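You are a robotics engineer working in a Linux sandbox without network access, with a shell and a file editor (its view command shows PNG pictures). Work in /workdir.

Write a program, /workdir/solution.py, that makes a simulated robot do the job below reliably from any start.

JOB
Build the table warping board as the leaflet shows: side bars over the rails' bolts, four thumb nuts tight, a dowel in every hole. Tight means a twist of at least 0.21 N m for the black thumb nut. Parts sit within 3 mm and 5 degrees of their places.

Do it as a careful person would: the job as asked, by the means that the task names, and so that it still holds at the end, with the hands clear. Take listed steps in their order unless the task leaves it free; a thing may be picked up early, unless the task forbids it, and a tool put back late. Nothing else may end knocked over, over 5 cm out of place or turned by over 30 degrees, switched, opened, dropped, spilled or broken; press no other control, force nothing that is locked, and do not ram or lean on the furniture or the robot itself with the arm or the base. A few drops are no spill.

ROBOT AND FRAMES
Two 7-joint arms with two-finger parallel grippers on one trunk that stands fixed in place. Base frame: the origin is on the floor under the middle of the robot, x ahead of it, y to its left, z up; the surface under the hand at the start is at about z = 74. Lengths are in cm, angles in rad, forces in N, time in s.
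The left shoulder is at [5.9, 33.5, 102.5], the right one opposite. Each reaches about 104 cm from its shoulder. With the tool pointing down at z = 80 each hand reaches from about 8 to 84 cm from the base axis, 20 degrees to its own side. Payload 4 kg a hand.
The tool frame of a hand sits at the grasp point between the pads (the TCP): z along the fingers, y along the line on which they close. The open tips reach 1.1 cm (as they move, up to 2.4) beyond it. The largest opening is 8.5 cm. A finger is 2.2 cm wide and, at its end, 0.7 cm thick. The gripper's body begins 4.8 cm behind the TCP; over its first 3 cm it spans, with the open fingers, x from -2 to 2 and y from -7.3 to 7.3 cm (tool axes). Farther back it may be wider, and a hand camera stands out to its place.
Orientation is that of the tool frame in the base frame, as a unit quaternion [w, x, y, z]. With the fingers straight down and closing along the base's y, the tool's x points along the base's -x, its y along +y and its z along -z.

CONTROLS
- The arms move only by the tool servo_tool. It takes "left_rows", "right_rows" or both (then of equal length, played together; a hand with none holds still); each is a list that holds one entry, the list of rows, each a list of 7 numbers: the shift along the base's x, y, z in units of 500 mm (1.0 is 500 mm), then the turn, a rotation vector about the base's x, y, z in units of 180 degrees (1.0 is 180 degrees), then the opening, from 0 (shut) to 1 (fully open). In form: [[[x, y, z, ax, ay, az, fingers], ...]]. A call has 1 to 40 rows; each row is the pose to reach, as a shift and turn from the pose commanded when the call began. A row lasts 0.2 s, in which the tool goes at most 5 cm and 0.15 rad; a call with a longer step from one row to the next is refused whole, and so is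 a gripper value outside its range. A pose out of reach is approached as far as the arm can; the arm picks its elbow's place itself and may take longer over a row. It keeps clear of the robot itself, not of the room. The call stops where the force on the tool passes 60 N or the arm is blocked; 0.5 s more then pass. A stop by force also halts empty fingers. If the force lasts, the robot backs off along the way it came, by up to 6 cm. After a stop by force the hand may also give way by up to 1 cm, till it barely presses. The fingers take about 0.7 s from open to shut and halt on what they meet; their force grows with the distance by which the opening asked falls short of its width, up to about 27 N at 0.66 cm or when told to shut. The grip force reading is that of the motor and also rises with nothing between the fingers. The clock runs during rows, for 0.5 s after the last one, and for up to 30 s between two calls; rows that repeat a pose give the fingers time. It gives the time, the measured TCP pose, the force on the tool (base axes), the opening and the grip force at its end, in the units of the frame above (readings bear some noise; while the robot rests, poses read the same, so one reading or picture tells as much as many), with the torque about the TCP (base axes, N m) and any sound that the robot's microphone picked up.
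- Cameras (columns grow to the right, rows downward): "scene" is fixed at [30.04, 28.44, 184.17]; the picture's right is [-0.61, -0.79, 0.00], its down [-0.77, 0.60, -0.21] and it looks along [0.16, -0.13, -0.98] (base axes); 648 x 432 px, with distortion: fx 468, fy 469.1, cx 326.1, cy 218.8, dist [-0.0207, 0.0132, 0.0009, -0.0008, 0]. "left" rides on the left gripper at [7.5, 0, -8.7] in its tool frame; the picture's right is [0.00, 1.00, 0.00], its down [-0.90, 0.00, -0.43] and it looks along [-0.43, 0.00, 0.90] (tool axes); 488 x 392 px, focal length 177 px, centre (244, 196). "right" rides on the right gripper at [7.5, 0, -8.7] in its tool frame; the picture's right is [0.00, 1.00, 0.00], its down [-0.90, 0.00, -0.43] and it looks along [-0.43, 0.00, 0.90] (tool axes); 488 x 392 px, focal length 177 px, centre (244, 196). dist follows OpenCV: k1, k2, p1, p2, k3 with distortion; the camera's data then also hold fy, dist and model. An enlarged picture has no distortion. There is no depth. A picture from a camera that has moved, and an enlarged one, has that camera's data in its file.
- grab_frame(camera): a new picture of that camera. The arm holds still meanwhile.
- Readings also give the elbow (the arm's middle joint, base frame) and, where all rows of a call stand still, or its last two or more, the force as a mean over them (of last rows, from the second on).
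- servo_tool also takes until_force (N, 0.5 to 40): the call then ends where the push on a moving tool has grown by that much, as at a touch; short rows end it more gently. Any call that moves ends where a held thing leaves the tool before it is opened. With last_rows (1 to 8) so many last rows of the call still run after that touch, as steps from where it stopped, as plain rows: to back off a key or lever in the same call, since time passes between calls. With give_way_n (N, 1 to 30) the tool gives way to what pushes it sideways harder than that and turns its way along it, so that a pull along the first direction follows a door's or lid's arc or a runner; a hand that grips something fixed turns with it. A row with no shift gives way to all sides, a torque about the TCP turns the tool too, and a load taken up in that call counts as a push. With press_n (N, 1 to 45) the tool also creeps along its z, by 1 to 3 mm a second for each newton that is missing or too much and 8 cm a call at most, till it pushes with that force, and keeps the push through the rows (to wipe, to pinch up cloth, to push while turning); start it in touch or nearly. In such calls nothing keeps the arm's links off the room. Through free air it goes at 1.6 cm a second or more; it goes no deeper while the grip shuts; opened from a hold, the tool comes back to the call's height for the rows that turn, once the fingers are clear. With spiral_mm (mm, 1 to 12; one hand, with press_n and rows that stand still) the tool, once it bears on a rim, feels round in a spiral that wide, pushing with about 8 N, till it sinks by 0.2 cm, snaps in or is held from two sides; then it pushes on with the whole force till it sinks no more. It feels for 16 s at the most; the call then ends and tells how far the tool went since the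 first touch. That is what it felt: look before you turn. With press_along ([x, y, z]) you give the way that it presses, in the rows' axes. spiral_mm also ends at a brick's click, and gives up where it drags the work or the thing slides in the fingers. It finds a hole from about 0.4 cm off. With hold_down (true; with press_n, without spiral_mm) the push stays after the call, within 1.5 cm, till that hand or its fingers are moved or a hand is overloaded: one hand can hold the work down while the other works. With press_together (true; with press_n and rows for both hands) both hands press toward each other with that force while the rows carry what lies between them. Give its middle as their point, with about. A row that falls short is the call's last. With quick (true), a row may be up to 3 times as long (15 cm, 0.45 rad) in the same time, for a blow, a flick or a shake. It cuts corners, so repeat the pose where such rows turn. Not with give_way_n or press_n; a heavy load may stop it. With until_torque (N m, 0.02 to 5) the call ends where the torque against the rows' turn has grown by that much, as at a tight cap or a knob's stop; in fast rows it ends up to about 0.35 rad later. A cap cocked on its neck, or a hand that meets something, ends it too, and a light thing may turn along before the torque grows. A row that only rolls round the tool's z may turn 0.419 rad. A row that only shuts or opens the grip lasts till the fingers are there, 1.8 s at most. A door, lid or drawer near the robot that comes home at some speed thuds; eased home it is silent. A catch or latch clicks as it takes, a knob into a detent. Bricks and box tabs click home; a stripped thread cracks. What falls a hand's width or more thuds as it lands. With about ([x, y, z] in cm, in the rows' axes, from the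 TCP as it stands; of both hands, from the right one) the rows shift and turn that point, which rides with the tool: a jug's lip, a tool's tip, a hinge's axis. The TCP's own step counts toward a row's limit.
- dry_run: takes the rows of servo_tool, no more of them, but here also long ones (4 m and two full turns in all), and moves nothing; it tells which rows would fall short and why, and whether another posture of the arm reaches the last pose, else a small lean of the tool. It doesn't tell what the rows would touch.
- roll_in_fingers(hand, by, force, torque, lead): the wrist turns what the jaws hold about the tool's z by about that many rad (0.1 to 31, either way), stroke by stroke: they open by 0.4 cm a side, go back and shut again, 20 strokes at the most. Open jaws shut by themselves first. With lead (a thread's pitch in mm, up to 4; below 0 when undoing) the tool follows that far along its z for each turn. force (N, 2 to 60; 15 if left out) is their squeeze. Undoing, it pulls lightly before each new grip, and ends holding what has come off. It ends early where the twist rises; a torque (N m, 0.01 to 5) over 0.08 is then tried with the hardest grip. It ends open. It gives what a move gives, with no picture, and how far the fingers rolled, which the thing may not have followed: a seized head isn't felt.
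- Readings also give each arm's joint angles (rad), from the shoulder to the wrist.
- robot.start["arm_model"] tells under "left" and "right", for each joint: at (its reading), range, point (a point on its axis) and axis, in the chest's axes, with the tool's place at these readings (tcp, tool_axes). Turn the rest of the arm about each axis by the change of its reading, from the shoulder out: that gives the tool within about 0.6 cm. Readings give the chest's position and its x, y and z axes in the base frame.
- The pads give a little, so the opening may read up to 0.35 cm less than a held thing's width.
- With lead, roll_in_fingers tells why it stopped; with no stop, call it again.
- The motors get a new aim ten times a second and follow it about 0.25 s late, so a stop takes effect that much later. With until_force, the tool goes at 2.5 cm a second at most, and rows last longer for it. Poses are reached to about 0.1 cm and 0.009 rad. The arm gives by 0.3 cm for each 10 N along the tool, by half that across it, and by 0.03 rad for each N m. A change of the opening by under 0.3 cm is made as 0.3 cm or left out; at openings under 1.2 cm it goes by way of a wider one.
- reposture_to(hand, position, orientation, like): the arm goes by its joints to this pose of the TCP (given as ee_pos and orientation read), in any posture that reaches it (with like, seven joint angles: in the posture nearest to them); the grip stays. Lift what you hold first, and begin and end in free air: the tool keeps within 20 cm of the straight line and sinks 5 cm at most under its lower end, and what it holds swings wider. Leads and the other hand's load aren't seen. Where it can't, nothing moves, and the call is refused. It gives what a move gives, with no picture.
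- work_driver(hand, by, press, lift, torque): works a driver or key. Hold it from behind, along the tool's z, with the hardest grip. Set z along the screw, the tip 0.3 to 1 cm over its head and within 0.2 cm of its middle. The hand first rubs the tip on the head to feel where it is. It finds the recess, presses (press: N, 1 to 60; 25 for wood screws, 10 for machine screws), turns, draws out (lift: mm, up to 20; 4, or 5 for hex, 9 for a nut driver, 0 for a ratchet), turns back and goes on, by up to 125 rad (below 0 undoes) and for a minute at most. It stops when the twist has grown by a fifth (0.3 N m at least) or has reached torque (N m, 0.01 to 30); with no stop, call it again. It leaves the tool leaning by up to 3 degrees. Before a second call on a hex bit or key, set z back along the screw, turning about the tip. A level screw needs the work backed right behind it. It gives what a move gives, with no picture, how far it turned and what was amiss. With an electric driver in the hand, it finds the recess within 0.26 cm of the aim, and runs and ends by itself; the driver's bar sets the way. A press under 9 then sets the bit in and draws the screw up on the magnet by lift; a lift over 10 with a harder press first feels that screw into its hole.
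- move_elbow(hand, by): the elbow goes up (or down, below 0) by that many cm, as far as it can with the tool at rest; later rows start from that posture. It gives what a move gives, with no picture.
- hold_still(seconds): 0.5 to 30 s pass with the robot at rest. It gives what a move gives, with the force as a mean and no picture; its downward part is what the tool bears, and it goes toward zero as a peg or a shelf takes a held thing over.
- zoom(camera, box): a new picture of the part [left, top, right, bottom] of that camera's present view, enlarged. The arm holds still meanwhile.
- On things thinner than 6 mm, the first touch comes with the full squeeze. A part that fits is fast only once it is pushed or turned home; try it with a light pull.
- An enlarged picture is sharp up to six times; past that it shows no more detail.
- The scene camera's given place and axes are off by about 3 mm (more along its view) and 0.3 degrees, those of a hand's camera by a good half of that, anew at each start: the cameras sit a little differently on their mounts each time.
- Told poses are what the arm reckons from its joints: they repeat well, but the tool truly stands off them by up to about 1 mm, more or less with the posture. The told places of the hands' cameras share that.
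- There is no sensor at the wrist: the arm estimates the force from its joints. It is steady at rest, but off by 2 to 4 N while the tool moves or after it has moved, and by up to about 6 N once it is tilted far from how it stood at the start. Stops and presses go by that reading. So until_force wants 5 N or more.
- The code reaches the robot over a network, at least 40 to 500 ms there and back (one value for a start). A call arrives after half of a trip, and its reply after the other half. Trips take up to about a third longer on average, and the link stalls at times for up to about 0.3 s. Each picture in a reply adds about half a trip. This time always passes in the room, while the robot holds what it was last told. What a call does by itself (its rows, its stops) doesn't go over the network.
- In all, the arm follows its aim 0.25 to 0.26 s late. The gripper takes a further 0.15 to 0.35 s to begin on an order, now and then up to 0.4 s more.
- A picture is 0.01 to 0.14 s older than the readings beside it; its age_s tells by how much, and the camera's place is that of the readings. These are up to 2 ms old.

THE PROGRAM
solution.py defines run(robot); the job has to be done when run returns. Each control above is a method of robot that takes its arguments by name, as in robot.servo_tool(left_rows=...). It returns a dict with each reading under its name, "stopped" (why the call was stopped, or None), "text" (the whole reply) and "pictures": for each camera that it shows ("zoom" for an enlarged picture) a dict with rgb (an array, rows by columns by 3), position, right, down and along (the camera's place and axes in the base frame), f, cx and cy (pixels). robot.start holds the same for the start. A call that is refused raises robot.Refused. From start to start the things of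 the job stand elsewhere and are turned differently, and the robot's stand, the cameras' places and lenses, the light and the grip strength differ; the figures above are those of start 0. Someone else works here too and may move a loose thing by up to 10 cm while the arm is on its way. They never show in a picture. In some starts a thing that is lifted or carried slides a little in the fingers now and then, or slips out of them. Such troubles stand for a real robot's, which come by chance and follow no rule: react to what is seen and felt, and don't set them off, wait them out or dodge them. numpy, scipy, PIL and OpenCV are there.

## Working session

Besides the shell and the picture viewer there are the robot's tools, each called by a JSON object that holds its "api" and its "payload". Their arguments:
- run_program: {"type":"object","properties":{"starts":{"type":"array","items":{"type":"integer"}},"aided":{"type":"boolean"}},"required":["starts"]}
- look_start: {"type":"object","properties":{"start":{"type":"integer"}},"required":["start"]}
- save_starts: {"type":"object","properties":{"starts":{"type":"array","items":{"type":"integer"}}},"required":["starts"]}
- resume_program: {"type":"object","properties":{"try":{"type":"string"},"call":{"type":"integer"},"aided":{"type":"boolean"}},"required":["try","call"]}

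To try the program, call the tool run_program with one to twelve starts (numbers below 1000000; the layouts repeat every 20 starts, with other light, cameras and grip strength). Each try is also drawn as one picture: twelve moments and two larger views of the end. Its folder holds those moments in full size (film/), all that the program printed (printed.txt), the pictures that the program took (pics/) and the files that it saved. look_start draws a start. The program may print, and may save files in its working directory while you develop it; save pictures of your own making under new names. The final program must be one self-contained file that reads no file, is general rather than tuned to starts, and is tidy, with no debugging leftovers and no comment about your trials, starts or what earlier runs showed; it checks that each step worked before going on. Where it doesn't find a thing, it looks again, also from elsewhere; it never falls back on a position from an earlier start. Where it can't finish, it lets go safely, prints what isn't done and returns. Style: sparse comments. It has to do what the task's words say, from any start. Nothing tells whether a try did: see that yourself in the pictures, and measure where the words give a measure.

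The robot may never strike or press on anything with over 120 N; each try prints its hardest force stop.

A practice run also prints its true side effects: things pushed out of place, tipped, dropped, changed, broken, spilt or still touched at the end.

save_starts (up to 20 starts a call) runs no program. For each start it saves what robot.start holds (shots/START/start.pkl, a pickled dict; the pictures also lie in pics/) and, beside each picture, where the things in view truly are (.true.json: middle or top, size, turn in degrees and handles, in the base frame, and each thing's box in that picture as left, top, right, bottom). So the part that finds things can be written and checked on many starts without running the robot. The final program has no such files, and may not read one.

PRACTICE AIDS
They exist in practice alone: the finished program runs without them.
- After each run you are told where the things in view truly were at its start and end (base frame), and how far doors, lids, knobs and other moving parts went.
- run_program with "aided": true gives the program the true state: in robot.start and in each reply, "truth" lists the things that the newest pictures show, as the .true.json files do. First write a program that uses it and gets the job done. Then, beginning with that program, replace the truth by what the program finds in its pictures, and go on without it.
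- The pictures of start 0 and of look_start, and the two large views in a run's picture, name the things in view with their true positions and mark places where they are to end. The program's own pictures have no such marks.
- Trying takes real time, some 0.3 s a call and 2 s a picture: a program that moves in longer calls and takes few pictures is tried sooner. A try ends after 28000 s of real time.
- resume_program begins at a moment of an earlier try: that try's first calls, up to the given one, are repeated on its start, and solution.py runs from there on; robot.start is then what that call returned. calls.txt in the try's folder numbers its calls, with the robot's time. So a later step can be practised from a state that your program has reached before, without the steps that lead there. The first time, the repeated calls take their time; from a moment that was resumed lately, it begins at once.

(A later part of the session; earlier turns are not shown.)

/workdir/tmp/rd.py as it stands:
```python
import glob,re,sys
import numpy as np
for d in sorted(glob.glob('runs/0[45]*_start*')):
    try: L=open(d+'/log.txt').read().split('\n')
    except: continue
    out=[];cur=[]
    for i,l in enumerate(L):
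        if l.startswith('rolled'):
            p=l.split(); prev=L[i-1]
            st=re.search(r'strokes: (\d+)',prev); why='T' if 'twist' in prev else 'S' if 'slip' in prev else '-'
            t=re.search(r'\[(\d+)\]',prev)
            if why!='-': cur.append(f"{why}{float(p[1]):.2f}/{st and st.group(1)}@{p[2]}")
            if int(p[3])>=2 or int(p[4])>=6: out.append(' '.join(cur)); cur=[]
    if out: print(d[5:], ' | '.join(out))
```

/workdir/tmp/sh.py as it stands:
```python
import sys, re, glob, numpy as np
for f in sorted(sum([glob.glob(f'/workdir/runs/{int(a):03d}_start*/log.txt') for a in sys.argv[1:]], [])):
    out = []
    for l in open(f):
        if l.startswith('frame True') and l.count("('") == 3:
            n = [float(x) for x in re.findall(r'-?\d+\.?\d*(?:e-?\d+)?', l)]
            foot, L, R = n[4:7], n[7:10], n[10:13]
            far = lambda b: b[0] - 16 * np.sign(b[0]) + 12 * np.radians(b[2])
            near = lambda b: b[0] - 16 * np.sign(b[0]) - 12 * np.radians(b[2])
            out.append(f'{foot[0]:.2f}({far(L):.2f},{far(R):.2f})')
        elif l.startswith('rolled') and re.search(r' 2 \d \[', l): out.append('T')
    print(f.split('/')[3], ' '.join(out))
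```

```bash
cd /workdir; python3 tmp/sh.py 61 | cut -c1-330; for d in runs/061_*; do echo $d; grep -h "^shear\|^TROUBLE" $d/log.txt | cut -c1-90 | paste -sd';'; done; sed -i "s#runs/0\[45\]\*_start\*#runs/'+(sys.argv[1] if len(sys.argv)>1 else '0[45]')+'*_start*#" tmp/rd.py; python3 tmp/rd.py 061 | cut -c1-400; grep -h "^rolled" runs/061_start1004/log.txt | awk '$4>0||$5>0' | cut -c1-70 | paste - - -
```

```text
061_start1004 -0.14(-0.07,-0.25) -0.14(-0.07,-0.25) -0.14(-0.06,-0.24) T 0.03(0.11,0.03) T 0.05(-0.03,0.10) 0.06(-0.01,0.08) T 0.02(-0.01,-0.09) T 0.02(-0.02,0.03) T
061_start1009 0.04(0.01,0.01) 0.06(0.03,0.01) T 0.14(0.09,0.17) 0.14(0.09,0.16) T 0.12(0.09,0.12) T 0.13(0.11,0.09) T
061_start1013 0.02(0.04,0.00) 0.04(0.06,0.00) T 0.02(0.10,-0.05) T 0.01(0.09,-0.05) -0.00(0.09,-0.07) T 0.11(0.10,0.01) T 0.11(0.09,0.06) T
061_start1018 -0.09(-0.13,-0.05) -0.08(-0.12,-0.02) -0.09(-0.14,-0.03) T 0.36(0.36,0.28) T 0.05(-0.00,0.10) 0.04(0.00,0.10) T -0.01(0.01,-0.06) T -0.01(0.01,0.04) T
runs/061_start1004
TROUBLE the thumb nut has moved;shear 0.1;shear -0.03;TROUBLE the load is not in the fingers
runs/061_start1009
shear 0.09
runs/061_start1013
shear 0.11;shear 0.09;TROUBLE the hole is not where it was
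runs/061_start1018
TROUBLE the load is not in the fingers;shear 0.36;shear 0.0;TROUBLE the load is not in the fingers
061_start1004 T2.32/4@38.0 T0.04/2@38.1 | T4.59/4@4.6 T1.29/2@5.9 | T2.34/3@38.0 T0.19/2@38.2 | T2.29/4@38.0 T0.04/2@38.0 | T2.43/3@38.1 T0.19/2@38.3
061_start1009 T2.72/3@38.4 T0.04/2@38.5 | T2.76/3@38.5 T0.04/2@38.5 | T2.69/4@38.4 T0.04/2@38.4 | T3.02/3@38.7 T0.54/2@39.3
061_start1013 T2.29/3@38.0 T0.04/2@38.0 | T1.89/3@1.9 T0.19/2@2.1 | T2.85/3@38.5 T0.30/2@38.8 | T2.34/3@38.0 T0.04/2@38.1 | T2.18/3@37.9 T0.04/2@37.9
061_start1018 T2.81/3@38.5 T0.04/2@43.0 | T1.26/3@1.3 T0.02/2@5.8 | T2.71/3@38.4 T0.19/2@40.1 | T2.71/3@38.4 T0.93/2@39.3 | T2.98/3@38.7 T1.03/2@39.7
rolled 2.321 38.0 1 0 [-0.07 -0.07 -0.52]	rolled 0.035 38.1 2 0 [-0.02 -0.01 -0.58]	rolled 4.59 4.6 1 0 [-0.02  0.    0.01]
rolled 1.292 5.9 2 0 [ 0.04 -0.11  0.01]	rolled 2.339 38.0 1 0 [-0.02  0.02 -0.56]	rolled 0.192 38.2 2 0 [-0.04  0.   -0.57]
rolled 2.286 38.0 1 0 [-0.01  0.02 -0.59]	rolled 0.035 38.0 2 0 [-0.08  0.11 -0.53]	rolled 2.426 38.1 1 0 [ 0.07 -0.01 -0.55]
rolled 0.192 38.3 2 0 [ 0.03  0.02 -0.62]		
```

```bash
cd /workdir && grep -B14 -A12 "^TROUBLE the hole" runs/061_start1013/log.txt | cut -c1-150 | grep -v "^carry"; grep -B1 "^rolled" runs/061_start1018/log.txt | grep -v "^--" | sed -n 15,24p | cut -c1-60,130-260
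```

```text
  [1643] r [ 39.51 -24.4   85.19] [194.8  -0.4  -0.2] F [-1.   1.2 -0.9] M [-0.07, -0.04, 0.11] w 2.77 j [-0.5  0.8 -1.2  2.1  0.9  1.  -0.9]
  [1646] r [ 39.52 -24.38  85.2 ] [194.8  -0.3   0.3] F [-0.6  1.8 -0.7] M [-0.07, -0.12, 0.2] w 1.18 j [-0.5  0.7 -1.2  2.1  0.9  1.  -0.9]
  [1647] r [ 39.49 -24.34  87.94] [194.8  -0.3   0.3] F [ 0.6  0.8 -1.4] M [-0.14, 0.08, -0.11] w 1.18 j [-0.6  0.7 -1.3  2.1  0.8  1.  -0.8]
  [1648] r [ 39.49 -24.34  87.95] [194.8  -0.3   0.3] F [ 0.6  0.9 -1.3] M [-0.16, 0.1, -0.12] w 1.18 j [-0.6  0.7 -1.3  2.1  0.8  1.  -0.8]
  [1651] r [33.47  4.78 86.55] [232.   -0.5   0.3] F [-0.1  0.2 -1.1] M [-0.06, -0.11, 0.27] w 1.18 j [ 0.3  0.9 -1.2  1.7  0.9  1.2 -0.8]
  view 132 call 570
in hand [ 0.68 -0.01  0.2 ] [-0.11  0.04  0.23] 0.85
  [1653] r [33.52  4.79 86.76] [231.8  -0.4   0.2] F [-0.6  0.  -1.5] M [-0.01, -0.2, 0.08] w 1.15 j [ 0.3  0.9 -1.2  1.7  0.9  1.2 -0.8]
  [1654] r [30.37 -2.45 88.17] [231.8  -4.3   0.2] F [-0.5  0.7 -0.2] M [-0.14, -0.23, -0.07] w 1.18 j [ 0.2  0.8 -1.3  1.8  0.8  1.2 -0.8]
  [1655] r [30.32 -2.43 88.6 ] [231.7  -4.4   0.2] F [-0.4  0.7 -1. ] M [0.08, -0.04, -0.06] w 1.18 j [ 0.2  0.8 -1.3  1.8  0.8  1.2 -0.8]
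  view 133 call 574
hole [0.1  1.32 0.  ] 0.35
TROUBLE the hole is not where it was
  [1657] r [30.31 -2.42 88.57] [231.8  -4.4   0.2] F [-0.4  0.8 -1.1] M [0.07, -0.05, -0.06] w 1.18 j [ 0.2  0.8 -1.3  1.8  0.8  1.2 -0.8]
  [1659] r [30.22 -2.43 85.08] [231.8  -4.5   0.3] F [-0.3  0.  -1.5] M [0.12, -0.12, 0.07] w 1.18 j [ 0.2  0.9 -1.2  1.9  0.9  1.2 -0.8] stopped in r
  [1662] r [30.31 -2.34 80.13] [232.   -4.3   0.1] F [-0.2 -0.8 -1.2] M [0.2, -0.13, -0.01] w 1.18 j [ 0.2  1.  -1.1  1.9  1.   1.1 -0.9] stopped in r
  [1664] r [30.35 -2.48 79.2 ] [231.5  -4.3   0.1] F [ 0.1 -0.5  0. ] M [0.3, 0.06, 0.11] w 1.15 j [ 0.2  1.  -1.1  1.9  1.   1.  -0.9] stopped in row
  [1665] r [30.35 -2.47 79.2 ] [231.5  -4.3   0.1] F [-0.4 -0.3 -0.6] M [0.22, -0.1, 0.19] w 1.15 j [ 0.2  1.  -1.1  1.9  1.   1.  -0.9] stopped in ro
  [1666] r [30.34 -2.47 79.2 ] [231.5  -4.3   0.1] F [-0.4 -0.3 -1.1] M [0.22, -0.1, 0.19] w 2.37 j [ 0.2  1.  -1.1  1.9  1.   1.  -0.9]
  [1668] r [30.37 -2.42 90.57] [231.5  -4.1   0.1] F [-0.7 -0.6 -2.9] M [0.18, -0.17, 0.11] w 2.37 j [ 0.1  0.8 -1.3  1.8  0.8  1.2 -0.8]
  [1670] r [ 33.94  14.45 103.42] [180.   -0.2   0.5] F [ 0.5  0.6 -1.6] M [0.0, -0.13, 0.05] w 8.51 j [ 0.6  0.8 -1.   1.   0.6  1.6 -1.4]
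  view 134 call 583
follow 1 [37.55 14.31 74.07] -89.88 0.8357142857142857
  [1674] r [ 30.06  -2.97 100.5 ] [232.    0.3   0.2] F [-1.2 -0.1 -1.3] M [0.03, -0.18, 0.12] w 8.51 j [ 0.   0.6 -1.4  1.7  0.6  1.4 -0.7]
  view 135 call 585
  [566] l [61.54 10.89 79.31] [97.5 -0.3 -0.3] F [-0.5  0.7   0.9] fingers rolled: 2.81 strokes: 3 stopped: the twist at the wrist rose to the torque asked for
rolled 2.81 38.5 1 0 [-0.07  0.05 -0.55]
  [581] l [61.51 10.98 79.26] [140.5   0.1  -0.1] F [0.1 0.20.2] fingers rolled: 1.501 strokes: 2
rolled 1.501 40.0 1 1 [-0.1   0.14 -0.6 ]
  [592] l [61.61 10.86 79.22] [140.8   0.3   0. ] F [-1.5 -01.   0.2] fingers rolled: 1.501 strokes: 2
rolled 1.501 41.5 1 2 [ 0.    0.02 -0.64]
  [603] l [61.58 10.76 79.2 ] [140.5   0.    0. ] F [-0.3  0.   0.2] fingers rolled: 1.501 strokes: 2
rolled 1.501 43.0 1 3 [-0.03 -0.08 -0.66]
  [619] l [61.62 10.99 79.18] [225.8   0.1   0.2] F [-1.4  01.  -1. ] fingers rolled: 0.035 strokes: 2 stopped: the twist at the wrist rose to the torque asked for
rolled 0.035 43.0 2 3 [ 0.01  0.15 -0.68]
```

```bash
cd /workdir && cat build.sh && ls src bak tmp | head -120 && cat src/i_nuts.py
```

```text
#!/bin/bash
# ./build.sh            final program (log lines stripped);  ./build.sh debug [extra.py]
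cd /workdir
if [ -n "$1" ]; then
  cat src/[a-y]_*.py src/z_debug.py $2 > solution.py
else
  cat src/[a-y]_*.py | grep -v '^ *log(' > solution.py
fi
python3 -c "import ast;ast.parse(open('solution.py').read())"
bak:
e_dowels_026.py
solution_040.py
solution_059.py
src_024
src_026
src_028
src_029
src_031
src_032
src_035
src_038
src_039
src_040
src_041
src_042
src_051
src_058

src:
a_core.py
a_image.py
b_beams.py
c_calib.py
d_nuts.py
e_dowels.py
f_plan.py
g_bench.py
h_frame.py
i_nuts.py
j_dowels.py
k_run.py
z_debug.py

tmp:
_res.py
a1.py
a2.py
a3.py
a4.py
a5.py
a6.py
a7.py
a8.py
a9.py
b2.py
b3.py
ba.py
ba2.py
boltcheck.py
bs.py
bs.txt
cams.py
dd.py
dh.py
dr.py
ds.py
ds2.py
dsee.py
dv.py
dv2.py
e59.txt
ends.py
ex.py
fake.py
ff.py
ff2.py
ff3.py
fl.py
fm.py
fp.py
fp1.out
fp2.py
fr.py
fr2.py
fr3.py
hd.pkl
hd.py
hd2.py
hd3.py
l.png
leaf.png
lgv.py
ln.py
m.png
m1.png
m2.png
m_hand.png
m_stands.png
mkstate.py
mm.py
mont.py
mv.py
mv2.py
n2.py
n3.py
n4.py
n5.py
n6.py
n7.py
n8.py
nf.py
nh.py
nm.py
ns.py
ns2.py
nutfit2.py
nutfit3.py
nutfit4.py
nuth.py
nutrec.pkl
o0.txt
o1.py
o1.txt
o2.py
o3.py
o4.py
o5.py
p_notight.py
p_ramp.py


NUT_WIDTH, NUT_LEAD, NUT_TURNS = 2.68, 0.1, 42.0
NUT_TORQUES = (0.33, 0.29, 0.26)
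NUT_BODY = np.vstack([NUT_RADIUS * circle(8) - depth * UP for depth in (0, NUT_HEIGHT)])
# How far the fingertips go past the middle of a nut, and how far they are shifted upward along their width.
BITES = ((0.55, 0), (0.3, 0), (0.12, 0), (0.12, 0.3), (0.08, 0.6))
# A nut let go at the first five of these tilts settles upright, at the next four on its edge, at the last upside down.
RELAY_TILTS = np.array([0, 3, -3, 5, -5, 10, -10, 12, -12, 20]) * PI / 20
# The pitch is that of the hand against the nut, the gap that between the hand and other things.
NutGrasp = namedtuple("NutGrasp", "arm opening pose pitch gap")


class NutWork:
    """Sets the thumb nuts on the bolts and runs them tight."""

    def __init__(self, bench):
        self.bench, self.beams = bench, bench.beams
        self.brought, self.threaded, self.blocked = set(), set(), []
        self.skins = {opening: hand_skin(opening) for opening in (4.2, 3.4)}

    def fit_all(self):
        bench = self.bench
        bench.attempt(lambda: calibrate(bench.right, bench.locate("right"), CLEAR_HEIGHT), bench.let_go, 3)
        bench.find_rack()
        for bolt in BOLTS:
            bench.attempt(lambda: self.fit(bolt), self.recover, 8)

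    def recover(self):
        """Looks for the nut where the lower hand is."""
        place = min(self.bench.arms, key=lambda arm: arm.pos[2]).pos
        self.bench.let_go()
        self.bench.spot_nuts(self.bench.lookout(np.maximum(place - [3, 0, 0], [32, -40, 0])))

    def follow_beams(self):
        return self.bench.measure_frame(self.bench.follow_frame(), BAR_PLACES)

    def fit(self, bolt):
        self.follow_beams()
        for _ in range(8):
            if bolt not in self.brought:
                self.bring(bolt)
        self.tighten(bolt)
        if bolt == BOLTS[0]:
            self.square(bolt)

    def bolt_point(self, bolt):
        """Where a bolt passes the upper face of its bar."""
        rail, bar = bolt
        on_rail = self.beams[rail](bolt_place("head", bar))
        on_bar = self.beams[bar]([12 * np.sign(self.beams[bar].inverse()(on_rail)[0]), 0, THICK])
        return at_height(on_bar + np.clip(on_rail - on_bar, -0.1, 0.1) / 2, TABLE + THICK)

    def examine(self, arm, point, level=False):
        """The pose of the nut near a point, from two pictures; None if there is no nut."""
        arm.go(arm.viewpoint(point, 15.5, ahead=5.5), CLEAR_HEIGHT, opening=FULL_OPENING)
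        views = [arm.look(point, 4.5)]
        spots = spots_near(views[0], point)
        nut, share = max((fit_nut(views, Pose.flat(top, 0), 0.5, 0.05) for top in spots), key=lambda fit: fit[1])
        log("nut 1", nut.pos, round(share, 2))
        if share < 0.55 and len(spots) == 1:
            return None
        eye = views[0].origin - arm.pos
        places = [at_height(nut.pos - eye + way, arm.aim[2]) for way in 7.5 * circle(8)]
        places = [place for place in places if arm.reach_margin(place, arm.aim[3:]) > 0] or [arm.aim[:3]]

        def worth(place):
            sight = np.linspace(nut.pos, (nut.pos + place + eye) / 2, 6)
            return apart(sight[:, None], self.bench.dowels()).min(initial=3) + 0.5 * min(apart(place, arm.pos), 8)

        arm.move(max(places, key=worth))
        views.append(arm.look(nut.pos, 3.0))
        nut, share = fit_nut(views, nut, 0.5, 0.01) if level else fit_loose_nut(views, nut.pos)
        log("nut 2", nut(NUT_MIDDLE), round(np.arccos(nut.axes[2, 2].clip(-1, 1)), 3), round(share, 2))
        return nut if share > (0.58 if level else 0.68) and nut(NUT_MIDDLE)[2] > TABLE + 0.1 else None

    def loose_nuts(self, bolt):
        """Finds nuts one by one: the plain ones first, of those any on the frame, then what lies well for this bolt."""
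        bench = self.bench
        places = bench.lookouts(bench.rack.mean(0) - [8, 0, 0])
        fitted = np.reshape([self.bolt_point(other) for other in self.brought], (-1, 3))
        passed, missing = fitted, len(BOLTS) - len(fitted)
        while missing:
            spots = bench.nuts[apart(bench.nuts[:, None], passed).min(1, initial=9) > 2]
            if len(spots):
                far = apart(spots, bench.left.shoulder) * (1 if bolt[1] == "right" else -1)
                worth = far + 100 * bench.over_frame(spots[:, :3], 3) + 1000 * np.minimum(spots[:, 3], 1.15)
                point = spots[np.argmax(worth), :3]
                passed, bench.nuts = np.vstack([passed, point]), bench.nuts[apart(bench.nuts, point) > 0]
                arm = bench.nearest_arm(at_height(point, CLEAR_HEIGHT))
                nut = self.examine(arm, point)
                if nut is not None and apart(fitted, nut.pos).min(initial=9) > 1:
                    bench.note_nut(nut(NUT_MIDDLE) - NUT_MIDDLE)
                    passed, missing = np.vstack([passed, nut(NUT_MIDDLE)]), missing - 1
                    yield nut, self.surroundings(arm, nut(NUT_MIDDLE))
            elif (arm := next(places, None)) is not None:
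                bench.spot_nuts(arm)
            else:
                return

    def surroundings(self, arm, middle):
        """The obstacles around a nut; what is not bare table is taken to be as high as the tray."""
        grid, known = plane_grid(at_height(middle, TABLE + BOARD), 5.0, 0.5), self.bench.obstacles()
        raised = ~bare_table(arm.look(middle, 6.0), grid, 2.0) & (apart(grid, middle) > NUT_RADIUS + 0.5)
        return np.vstack([known[apart(known, middle) > 0.01], cylinders(grid[raised] - 0.25 * UP, 0.1)])

    def grasps(self, nut, obstacles):
        """The ways to take a nut across its rim, best first."""
        middle, options = nut(NUT_MIDDLE), []
        pitches, spins = np.arange(-20, 20) * PI / 20, np.arange(24) * PI / 12
        for pitch, spin, opening in itertools.product(pitches, spins, self.skins):
            axes, skin = nut.axes @ tool_axes((spin, pitch, 0)), self.skins[opening]
            if axes[2, 2] > -0.66 or abs(axes[2, 1]) > 0.5:
                continue
            for depth, shift in BITES:
                tips = middle + axes @ [shift * np.sign(axes[2, 0]), 0, depth]
                if (tips + skin @ axes.T)[:, 2].min() < TABLE + 0.1:
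                    continue
                gap = clearance(skin, tips, tool_angles(axes, 0), obstacles)
                gap -= sum(apart(tips, other.pos) < 1.5 and abs(axes[:, 1] @ other.axes[:, 1]) > 0.9
                           for other in self.blocked)
                worth = (4 * min(gap, 0.5) + depth - shift + 0.2 * opening
                         - 1.5 * abs(wrap(pitch, PI / 2)) - abs(axes[2, 1]))
                for arm in self.bench.arms:
                    pose = np.r_[tips - tip_depth(NUT_WIDTH) * axes[:, 2], tool_angles(axes, arm.easy_yaw(tips))]
                    if arm.can_work(pose, CLEAR_HEIGHT):
                        options.append((worth - arm.effort(pose), NutGrasp(arm, opening, pose, pitch, gap)))
                if gap > 0.5:
                    break
        return [grasp for _, grasp in sorted(options, key=lambda option: -option[0])]

    def landings(self, point, tilt, obstacles, arm, pitch):
        """The poses, easiest first, in which a hand can set a nut on a bolt (no tilt given) or on the table."""
        pitch, found = wrap(pitch + (tilt or 0)), []
        if abs(pitch) > (0.32 if tilt is None else 0.8):
            return found
        for yaw in arm.easy_yaw(point) + np.array(sorted(np.linspace(-2.1, 2.1, 15), key=abs)):
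            angles, tips = (yaw, pitch, 0), [point + UP + back * unit(yaw) for back in (0, 2)]
            poses = [facing(at, tip_depth(NUT_WIDTH), angles, 0) for at in tips]
            if (all(arm.can_work(pose, CLEAR_HEIGHT) for pose in poses)
                    and all(clearance(self.skins[4.2], at, angles, obstacles) > 0.8 for at in tips)):
                found.append(poses[0])
        return found

    def plan(self, bolt):
        """A nut and a way to take it to the bolt, or else into the frame, there to lie as nearly upright as may be."""
        relays = self.bench.middle([[6, 0, 0], [0, 3, 0], [-6, 0, 0]])
        goals = [(self.bolt_point(bolt), None)] + [(point, tilt) for tilt in RELAY_TILTS for point in relays]
        best, best_gap = None, -np.inf
        for nut, obstacles in self.loose_nuts(bolt):
            grasps = self.grasps(nut, obstacles)
            for point, tilt in goals:
                near = self.bench.dowels() if tilt is None else obstacles
                landings = functools.lru_cache(None)(functools.partial(self.landings, point, tilt, near))
                for grasp in grasps:
                    ends = landings(grasp.arm, grasp.pitch) if grasp.gap > best_gap else ()
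                    end = next((end for end in ends if grasp.arm.can_turn(grasp.pose, end)), None)
                    if end is not None:
                        best, best_gap = (nut, obstacles, grasp, point, end[3], tilt), grasp.gap
                        if best_gap > 0.15:
                            return best
        if best is None:
            raise Trouble("no thumb nut is to be seen within reach")
        return best

    def bring(self, bolt):
        nut, obstacles, grasp, point, yaw, tilt = self.plan(bolt)
        log("plan", grasp.arm.side, grasp.opening, grasp.pose[:3], np.degrees(grasp.pose[3:]).round(), round(grasp.pitch, 2), round(grasp.gap, 2), np.degrees(yaw).round(), point, tilt)
        if grasp.gap < -0.2:
            return self.drag(nut, obstacles)
        arm, held = grasp.arm, self.pick(nut, grasp)
        if tilt is None:
            self.put_on(arm, held, point, yaw)
            self.brought.add(bolt)
        else:
            goal = nut_pose(point, yaw, tilt)
            goal.pos[2] += TABLE - goal(NUT_BODY)[:, 2].min()
            end = arm.pose_for(goal, held, yaw)
            self.bench.carry(arm, held(NUT_BODY), detours(arm.aim, end))
            arm.lower(end[2] - 0.3)
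            self.bench.note_nut(at_height(point, TABLE + NUT_HEIGHT))
        arm.grip(4.0)
        arm.rise(3)

    def drag(self, nut, obstacles):
        """Slides a nut toward more room."""
        middle, heights, skin, options = nut(NUT_MIDDLE), nut(NUT_BODY)[:, 2], hand_skin(0), []
        for way, yaw, arm in itertools.product(circle(16), np.arange(8) * PI / 8, self.bench.arms):
            tips, angles = at_height(middle + 0.4 * way, heights.max()), (arm.yaw_near(middle, yaw, PI), 0, 0)
            pose = np.r_[tips + tip_depth(0) * UP, angles]
            if arm.can_work(pose, CLEAR_HEIGHT):
                gap = min(clearance(skin, tips + step * way, angles, obstacles, 0.1) for step in (0, 2, 4))
                room = room_at(at_height(middle, heights.min()) + np.outer([1, 2.5, 4], way), obstacles, 0)
                options.append((8 * min(gap, 0.3) + np.minimum(room, 3).sum() - arm.effort(pose), arm, pose, 4 * way))
        if not options:
            raise Trouble("a thumb nut cannot be got at")
        _, arm, pose, stroke = max(options, key=lambda option: option[0])
        log("drag nut", arm.side, pose, stroke)
        self.bench.drag(arm, pose, stroke)
        self.bench.nuts = self.bench.nuts[apart(self.bench.nuts, middle) > 1]
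        self.bench.note_nut(middle - NUT_MIDDLE + 0.8 * stroke)

    def pick(self, nut, grasp):
        """Grips a nut; gives its pose in the hand."""
        arm, across = grasp.arm, tool_axes(grasp.pose[3:])[:, 1]
        back = np.r_[UP - across[2] * across, 0, 0, 0]
        arm.go(grasp.pose + 3 * back, CLEAR_HEIGHT, opening=grasp.opening, speed=12)
        found, share = fit_nut([arm.look(nut.pos, 3.0)], nut, (0.4, 0.4, 0.05), 0.01)
        log("nut 3", found.pos - nut.pos, share)
        if share < 0.5:
            raise Trouble("the thumb nut has moved")
        pose = grasp.pose + np.r_[found.pos - nut.pos, 0, 0, 0]
        arm.go(pose + 1.6 * back, speed=6)
        if arm.lower(pose[:3], force=8) > 0.3:
            self.blocked.append(Pose(found(NUT_MIDDLE), arm.axes))
            raise Trouble("something is in the way at the thumb nut")
        arm.grip(0)
        arm.check_hold(NUT_WIDTH, "thumb nut")
        self.bench.nuts = self.bench.nuts[apart(self.bench.nuts, nut(NUT_MIDDLE)) > 1]
        return Pose(arm.hand.inverse()(found.pos) * [1, 0, 1], tool_axes((0, grasp.pitch, 0)).T)

    def put_on(self, arm, held, point, yaw):
        """Carries the nut in the fingers to a bolt and lowers it over the tip."""
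        def above(gap, back):
            top = point + (BOLT_TOP - THICK + NUT_HEIGHT + gap) * UP + back * unit(yaw)
            return arm.pose_for(Pose.flat(top, yaw), held, yaw)

        def see():
            arm.check_hold(NUT_WIDTH, "thumb nut")
            view = arm.look([point, arm.hand(held.pos)], 2.5)
            nut, share = fit_held_nut(view, arm.hand * held)
            log("in hand", (arm.hand * held).inverse()(nut.pos), round(nut.tilt, 3), round(share, 2), nut.pos - point)
            if share < 0.6:
                raise Trouble("the thumb nut cannot be made out in the fingers")
            return view, arm.hand.inverse() * nut

        def sunk():
            return arm.hand(held.pos)[2] < point[2] + BOLT_TOP - THICK + NUT_HEIGHT - 0.21

        self.bench.carry(arm, held(NUT_BODY), detours(arm.aim, above(1.2, 2.0)))
        for _ in range(3):
            arm.go(above(1.2, 2.0), speed=6)
            view, held = see()
            point, clear = fit_bolt(view, point)
            log("bolt", point, round(clear, 2))
            if clear < 0.5:
                raise Trouble("the bolt is not where it was")
            # The hand gives a little toward its camera as it presses.
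            arm.settle(above(0.3, 0.04), [held(-NUT_HEIGHT * UP)], speed=6)
            arm.lower(above(-1.0, 0)[2], speed=1.0)
            log("nut down", arm.hand(held.pos)[2] - point[2] - 2.4)
            if not sunk():
                arm.move(press_n=8, spiral_mm=4, press_along=[0, 0, -1], rest=2)
                log("spiral", arm.hand(held.pos) - point - 2.4 * UP)
            held = see()[1]
            if sunk() and arm.hand(held.pos)[2] > point[2] + NUT_HEIGHT + 0.1 and apart(arm.hand(held.pos), point) < 1:
                return
            arm.rise(1.5, speed=4)
        raise Trouble("the thumb nut does not go over its bolt")

    def nut_on_bolt(self, bolt):
        """The arm that serves a bolt, and the pose of the nut on it."""
        point = self.bolt_point(bolt) + 1.7 * UP
        arm = self.bench.nearest_arm(point + 1.4 * UP)
        nut = self.examine(arm, point, level=True)
        if nut is None or apart(nut.pos, point) > 1.1 or not -0.47 < nut.pos[2] - point[2] < 0.8:
            if bolt not in self.threaded:
                self.brought.discard(bolt)
            raise Trouble("the thumb nut is not on its bolt")
        log("on bolt", nut.pos - self.bolt_point(bolt))
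        return arm, nut

    def over_nut(self, bolt):
        """Takes a hand down around the nut on a bolt; gives the arm and that pose."""
        arm, nut = self.nut_on_bolt(bolt)
        pose = arm.pose(nut.pos + (tip_depth(NUT_WIDTH) - 1.0) * UP, arm.easy_yaw(nut.pos) + 1.2)
        arm.go(pose + [0, 0, 1.8, 0, 0, 0], CLEAR_HEIGHT, opening=4.2, speed=12)
        if arm.lower(pose[2], force=8) > 0.3:
            raise Trouble("something is in the way at a bolt")
        return arm, pose

    def run_down(self, arm, pose, slack):
        """Turns a nut with at most this slack until it has twice stood the twist; gives how often it did."""
        total, stops, slips = 0.0, 0, 0
        while stops < 2 and slips < 6:
            arm.go(pose - [0, 0, min(total, slack) * NUT_LEAD / (2 * PI), 0, 0, 0], opening=4.2)
            turn = 1.5 if stops else 5.1
            reply = self.bench.robot.roll_in_fingers(hand=arm.side, by=turn, force=15, lead=10 * NUT_LEAD,
                                                     torque=NUT_TORQUES[min(slips, 2)])
            arm.read(reply, anew=True)
            arm.adopt()
            arm.opening = arm.width
            stop = reply["stopped"] or ""
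            if stop and "twist" not in stop and "strokes slip" not in stop:
                raise Trouble(f"a thumb nut could not be turned ({stop})")
            total += abs(reply.get("fingers rolled", 0)) if stop else turn
            # A weak grip slips round a tight nut before the full twist is reached.
            if "twist" in stop:
                stops += 1
            elif stop or stops or total > slack:
                slips += 1
            log("rolled", reply.get("fingers rolled"), round(total, 1), stops, slips, arm.pos - pose[:3])
        arm.rise(3, opening=4.2)
        return stops

    def tighten(self, bolt):
        stops = self.run_down(*self.over_nut(bolt), NUT_TURNS)
        if stops:
            self.threaded.add(bolt)
        down = self.nut_on_bolt(bolt)[1].pos[2] < self.bolt_point(bolt)[2] + NUT_HEIGHT + 0.26
        if down:
            self.threaded.add(bolt)
        if bolt not in self.threaded:
            self.brought.discard(bolt)
        if stops < 2 or not down:
            raise Trouble("a thumb nut does not come tight")

    def square(self, bolt):
        """The first tight nut sets the frame's angles: if they are off, it is eased, moved and tightened again."""
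        shift = 0.0
        for tolerance in np.linspace(0.1, 0.2, 12):
            if not self.follow_beams():
                continue
            head, bar = self.beams["head"], self.beams[bolt[1]]
            far_end = min((head.inverse() * bar)([[-12, 0, 0], [12, 0, 0]]), key=lambda end: end[1])
            shear = (far_end - bolt_place("foot", bolt[1]))[0]
            log("shear", round(shear, 2))
            if abs(shear) < tolerance:
                return
            arm, pose = self.over_nut(bolt)
            arm.move(yaw=pose[3] - 1.5)
            arm.grip(0)
            arm.move(pose[:3] + 0.02 * UP, pose[3])
            # The play in the joints may swallow a small shift.
            shift = 0.8 * shear + 0.5 * shift * (shift * shear > 0)
            pose[:3] += shift * head.axes[:, 0]
            arm.move(pose[:3], speed=1, rest=2)
            arm.grip(4.2)
            if self.run_down(arm, pose, 3.0) < 2:
                raise Trouble("a thumb nut does not come tight again")
        raise Trouble("the frame does not come square")
```

```bash
cd /workdir && sed -i 's/turn = 1.5 if stops else 5.1/turn = 2.4 if stops else 5.1/' src/i_nuts.py && ./build.sh && awk 'length>120' solution.py | wc -l && wc -l solution.py && grep -n "log(" solution.py | head; diff bak/solution_059.py solution.py; cp -r src bak/src_062; cp solution.py bak/solution_062.py
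```

```text
0
2307 solution.py
399:    return np.log(rgb.mean(-1) + 6)
403:    return np.log((rgb[..., 0] + 4) / (rgb[..., 1] + 4))
408:    return np.log((rgb[..., 1] + 4) ** 2 / ((rgb[..., 0] + 4) * (rgb[..., 2] + 4)))
843:        grey = (np.abs(body[..., 2]) < 0.8) & (np.abs(body[..., 1] - 0.2) < 1.4) & (body[..., 0] < np.log(170) / 0.25)
955:    return np.dstack([np.log(rgb @ [0.4, 0.2, 0.4] + 6), hue]).astype(np.float32)
1965:    return fit_circle(view, np.log(np.maximum(wood_light(blurred(view.rgb, 1.0)), 0) + 6), point, HOLE_RADIUS, 1.5)
1892c1892,1893
<             reply = self.bench.robot.roll_in_fingers(hand=arm.side, by=5.1, force=15, lead=10 * NUT_LEAD,
---
>             turn = 2.4 if stops else 5.1
>             reply = self.bench.robot.roll_in_fingers(hand=arm.side, by=turn, force=15, lead=10 * NUT_LEAD,
1900c1901
<             total += abs(reply.get("fingers rolled", 0)) if stop else 5.1
---
>             total += abs(reply.get("fingers rolled", 0)) if stop else turn
1923c1924,1925
<         for tolerance in np.linspace(0.12, 0.22, 6):
---
>         shift = 0.0
>         for tolerance in np.linspace(0.1, 0.2, 12):
1935c1937,1939
<             pose[:3] += 0.8 * shear * head.axes[:, 0]
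---
>             # The play in the joints may swallow a small shift.
>             shift = 0.8 * shear + 0.5 * shift * (shift * shear > 0)
>             pose[:3] += shift * head.axes[:, 0]
```

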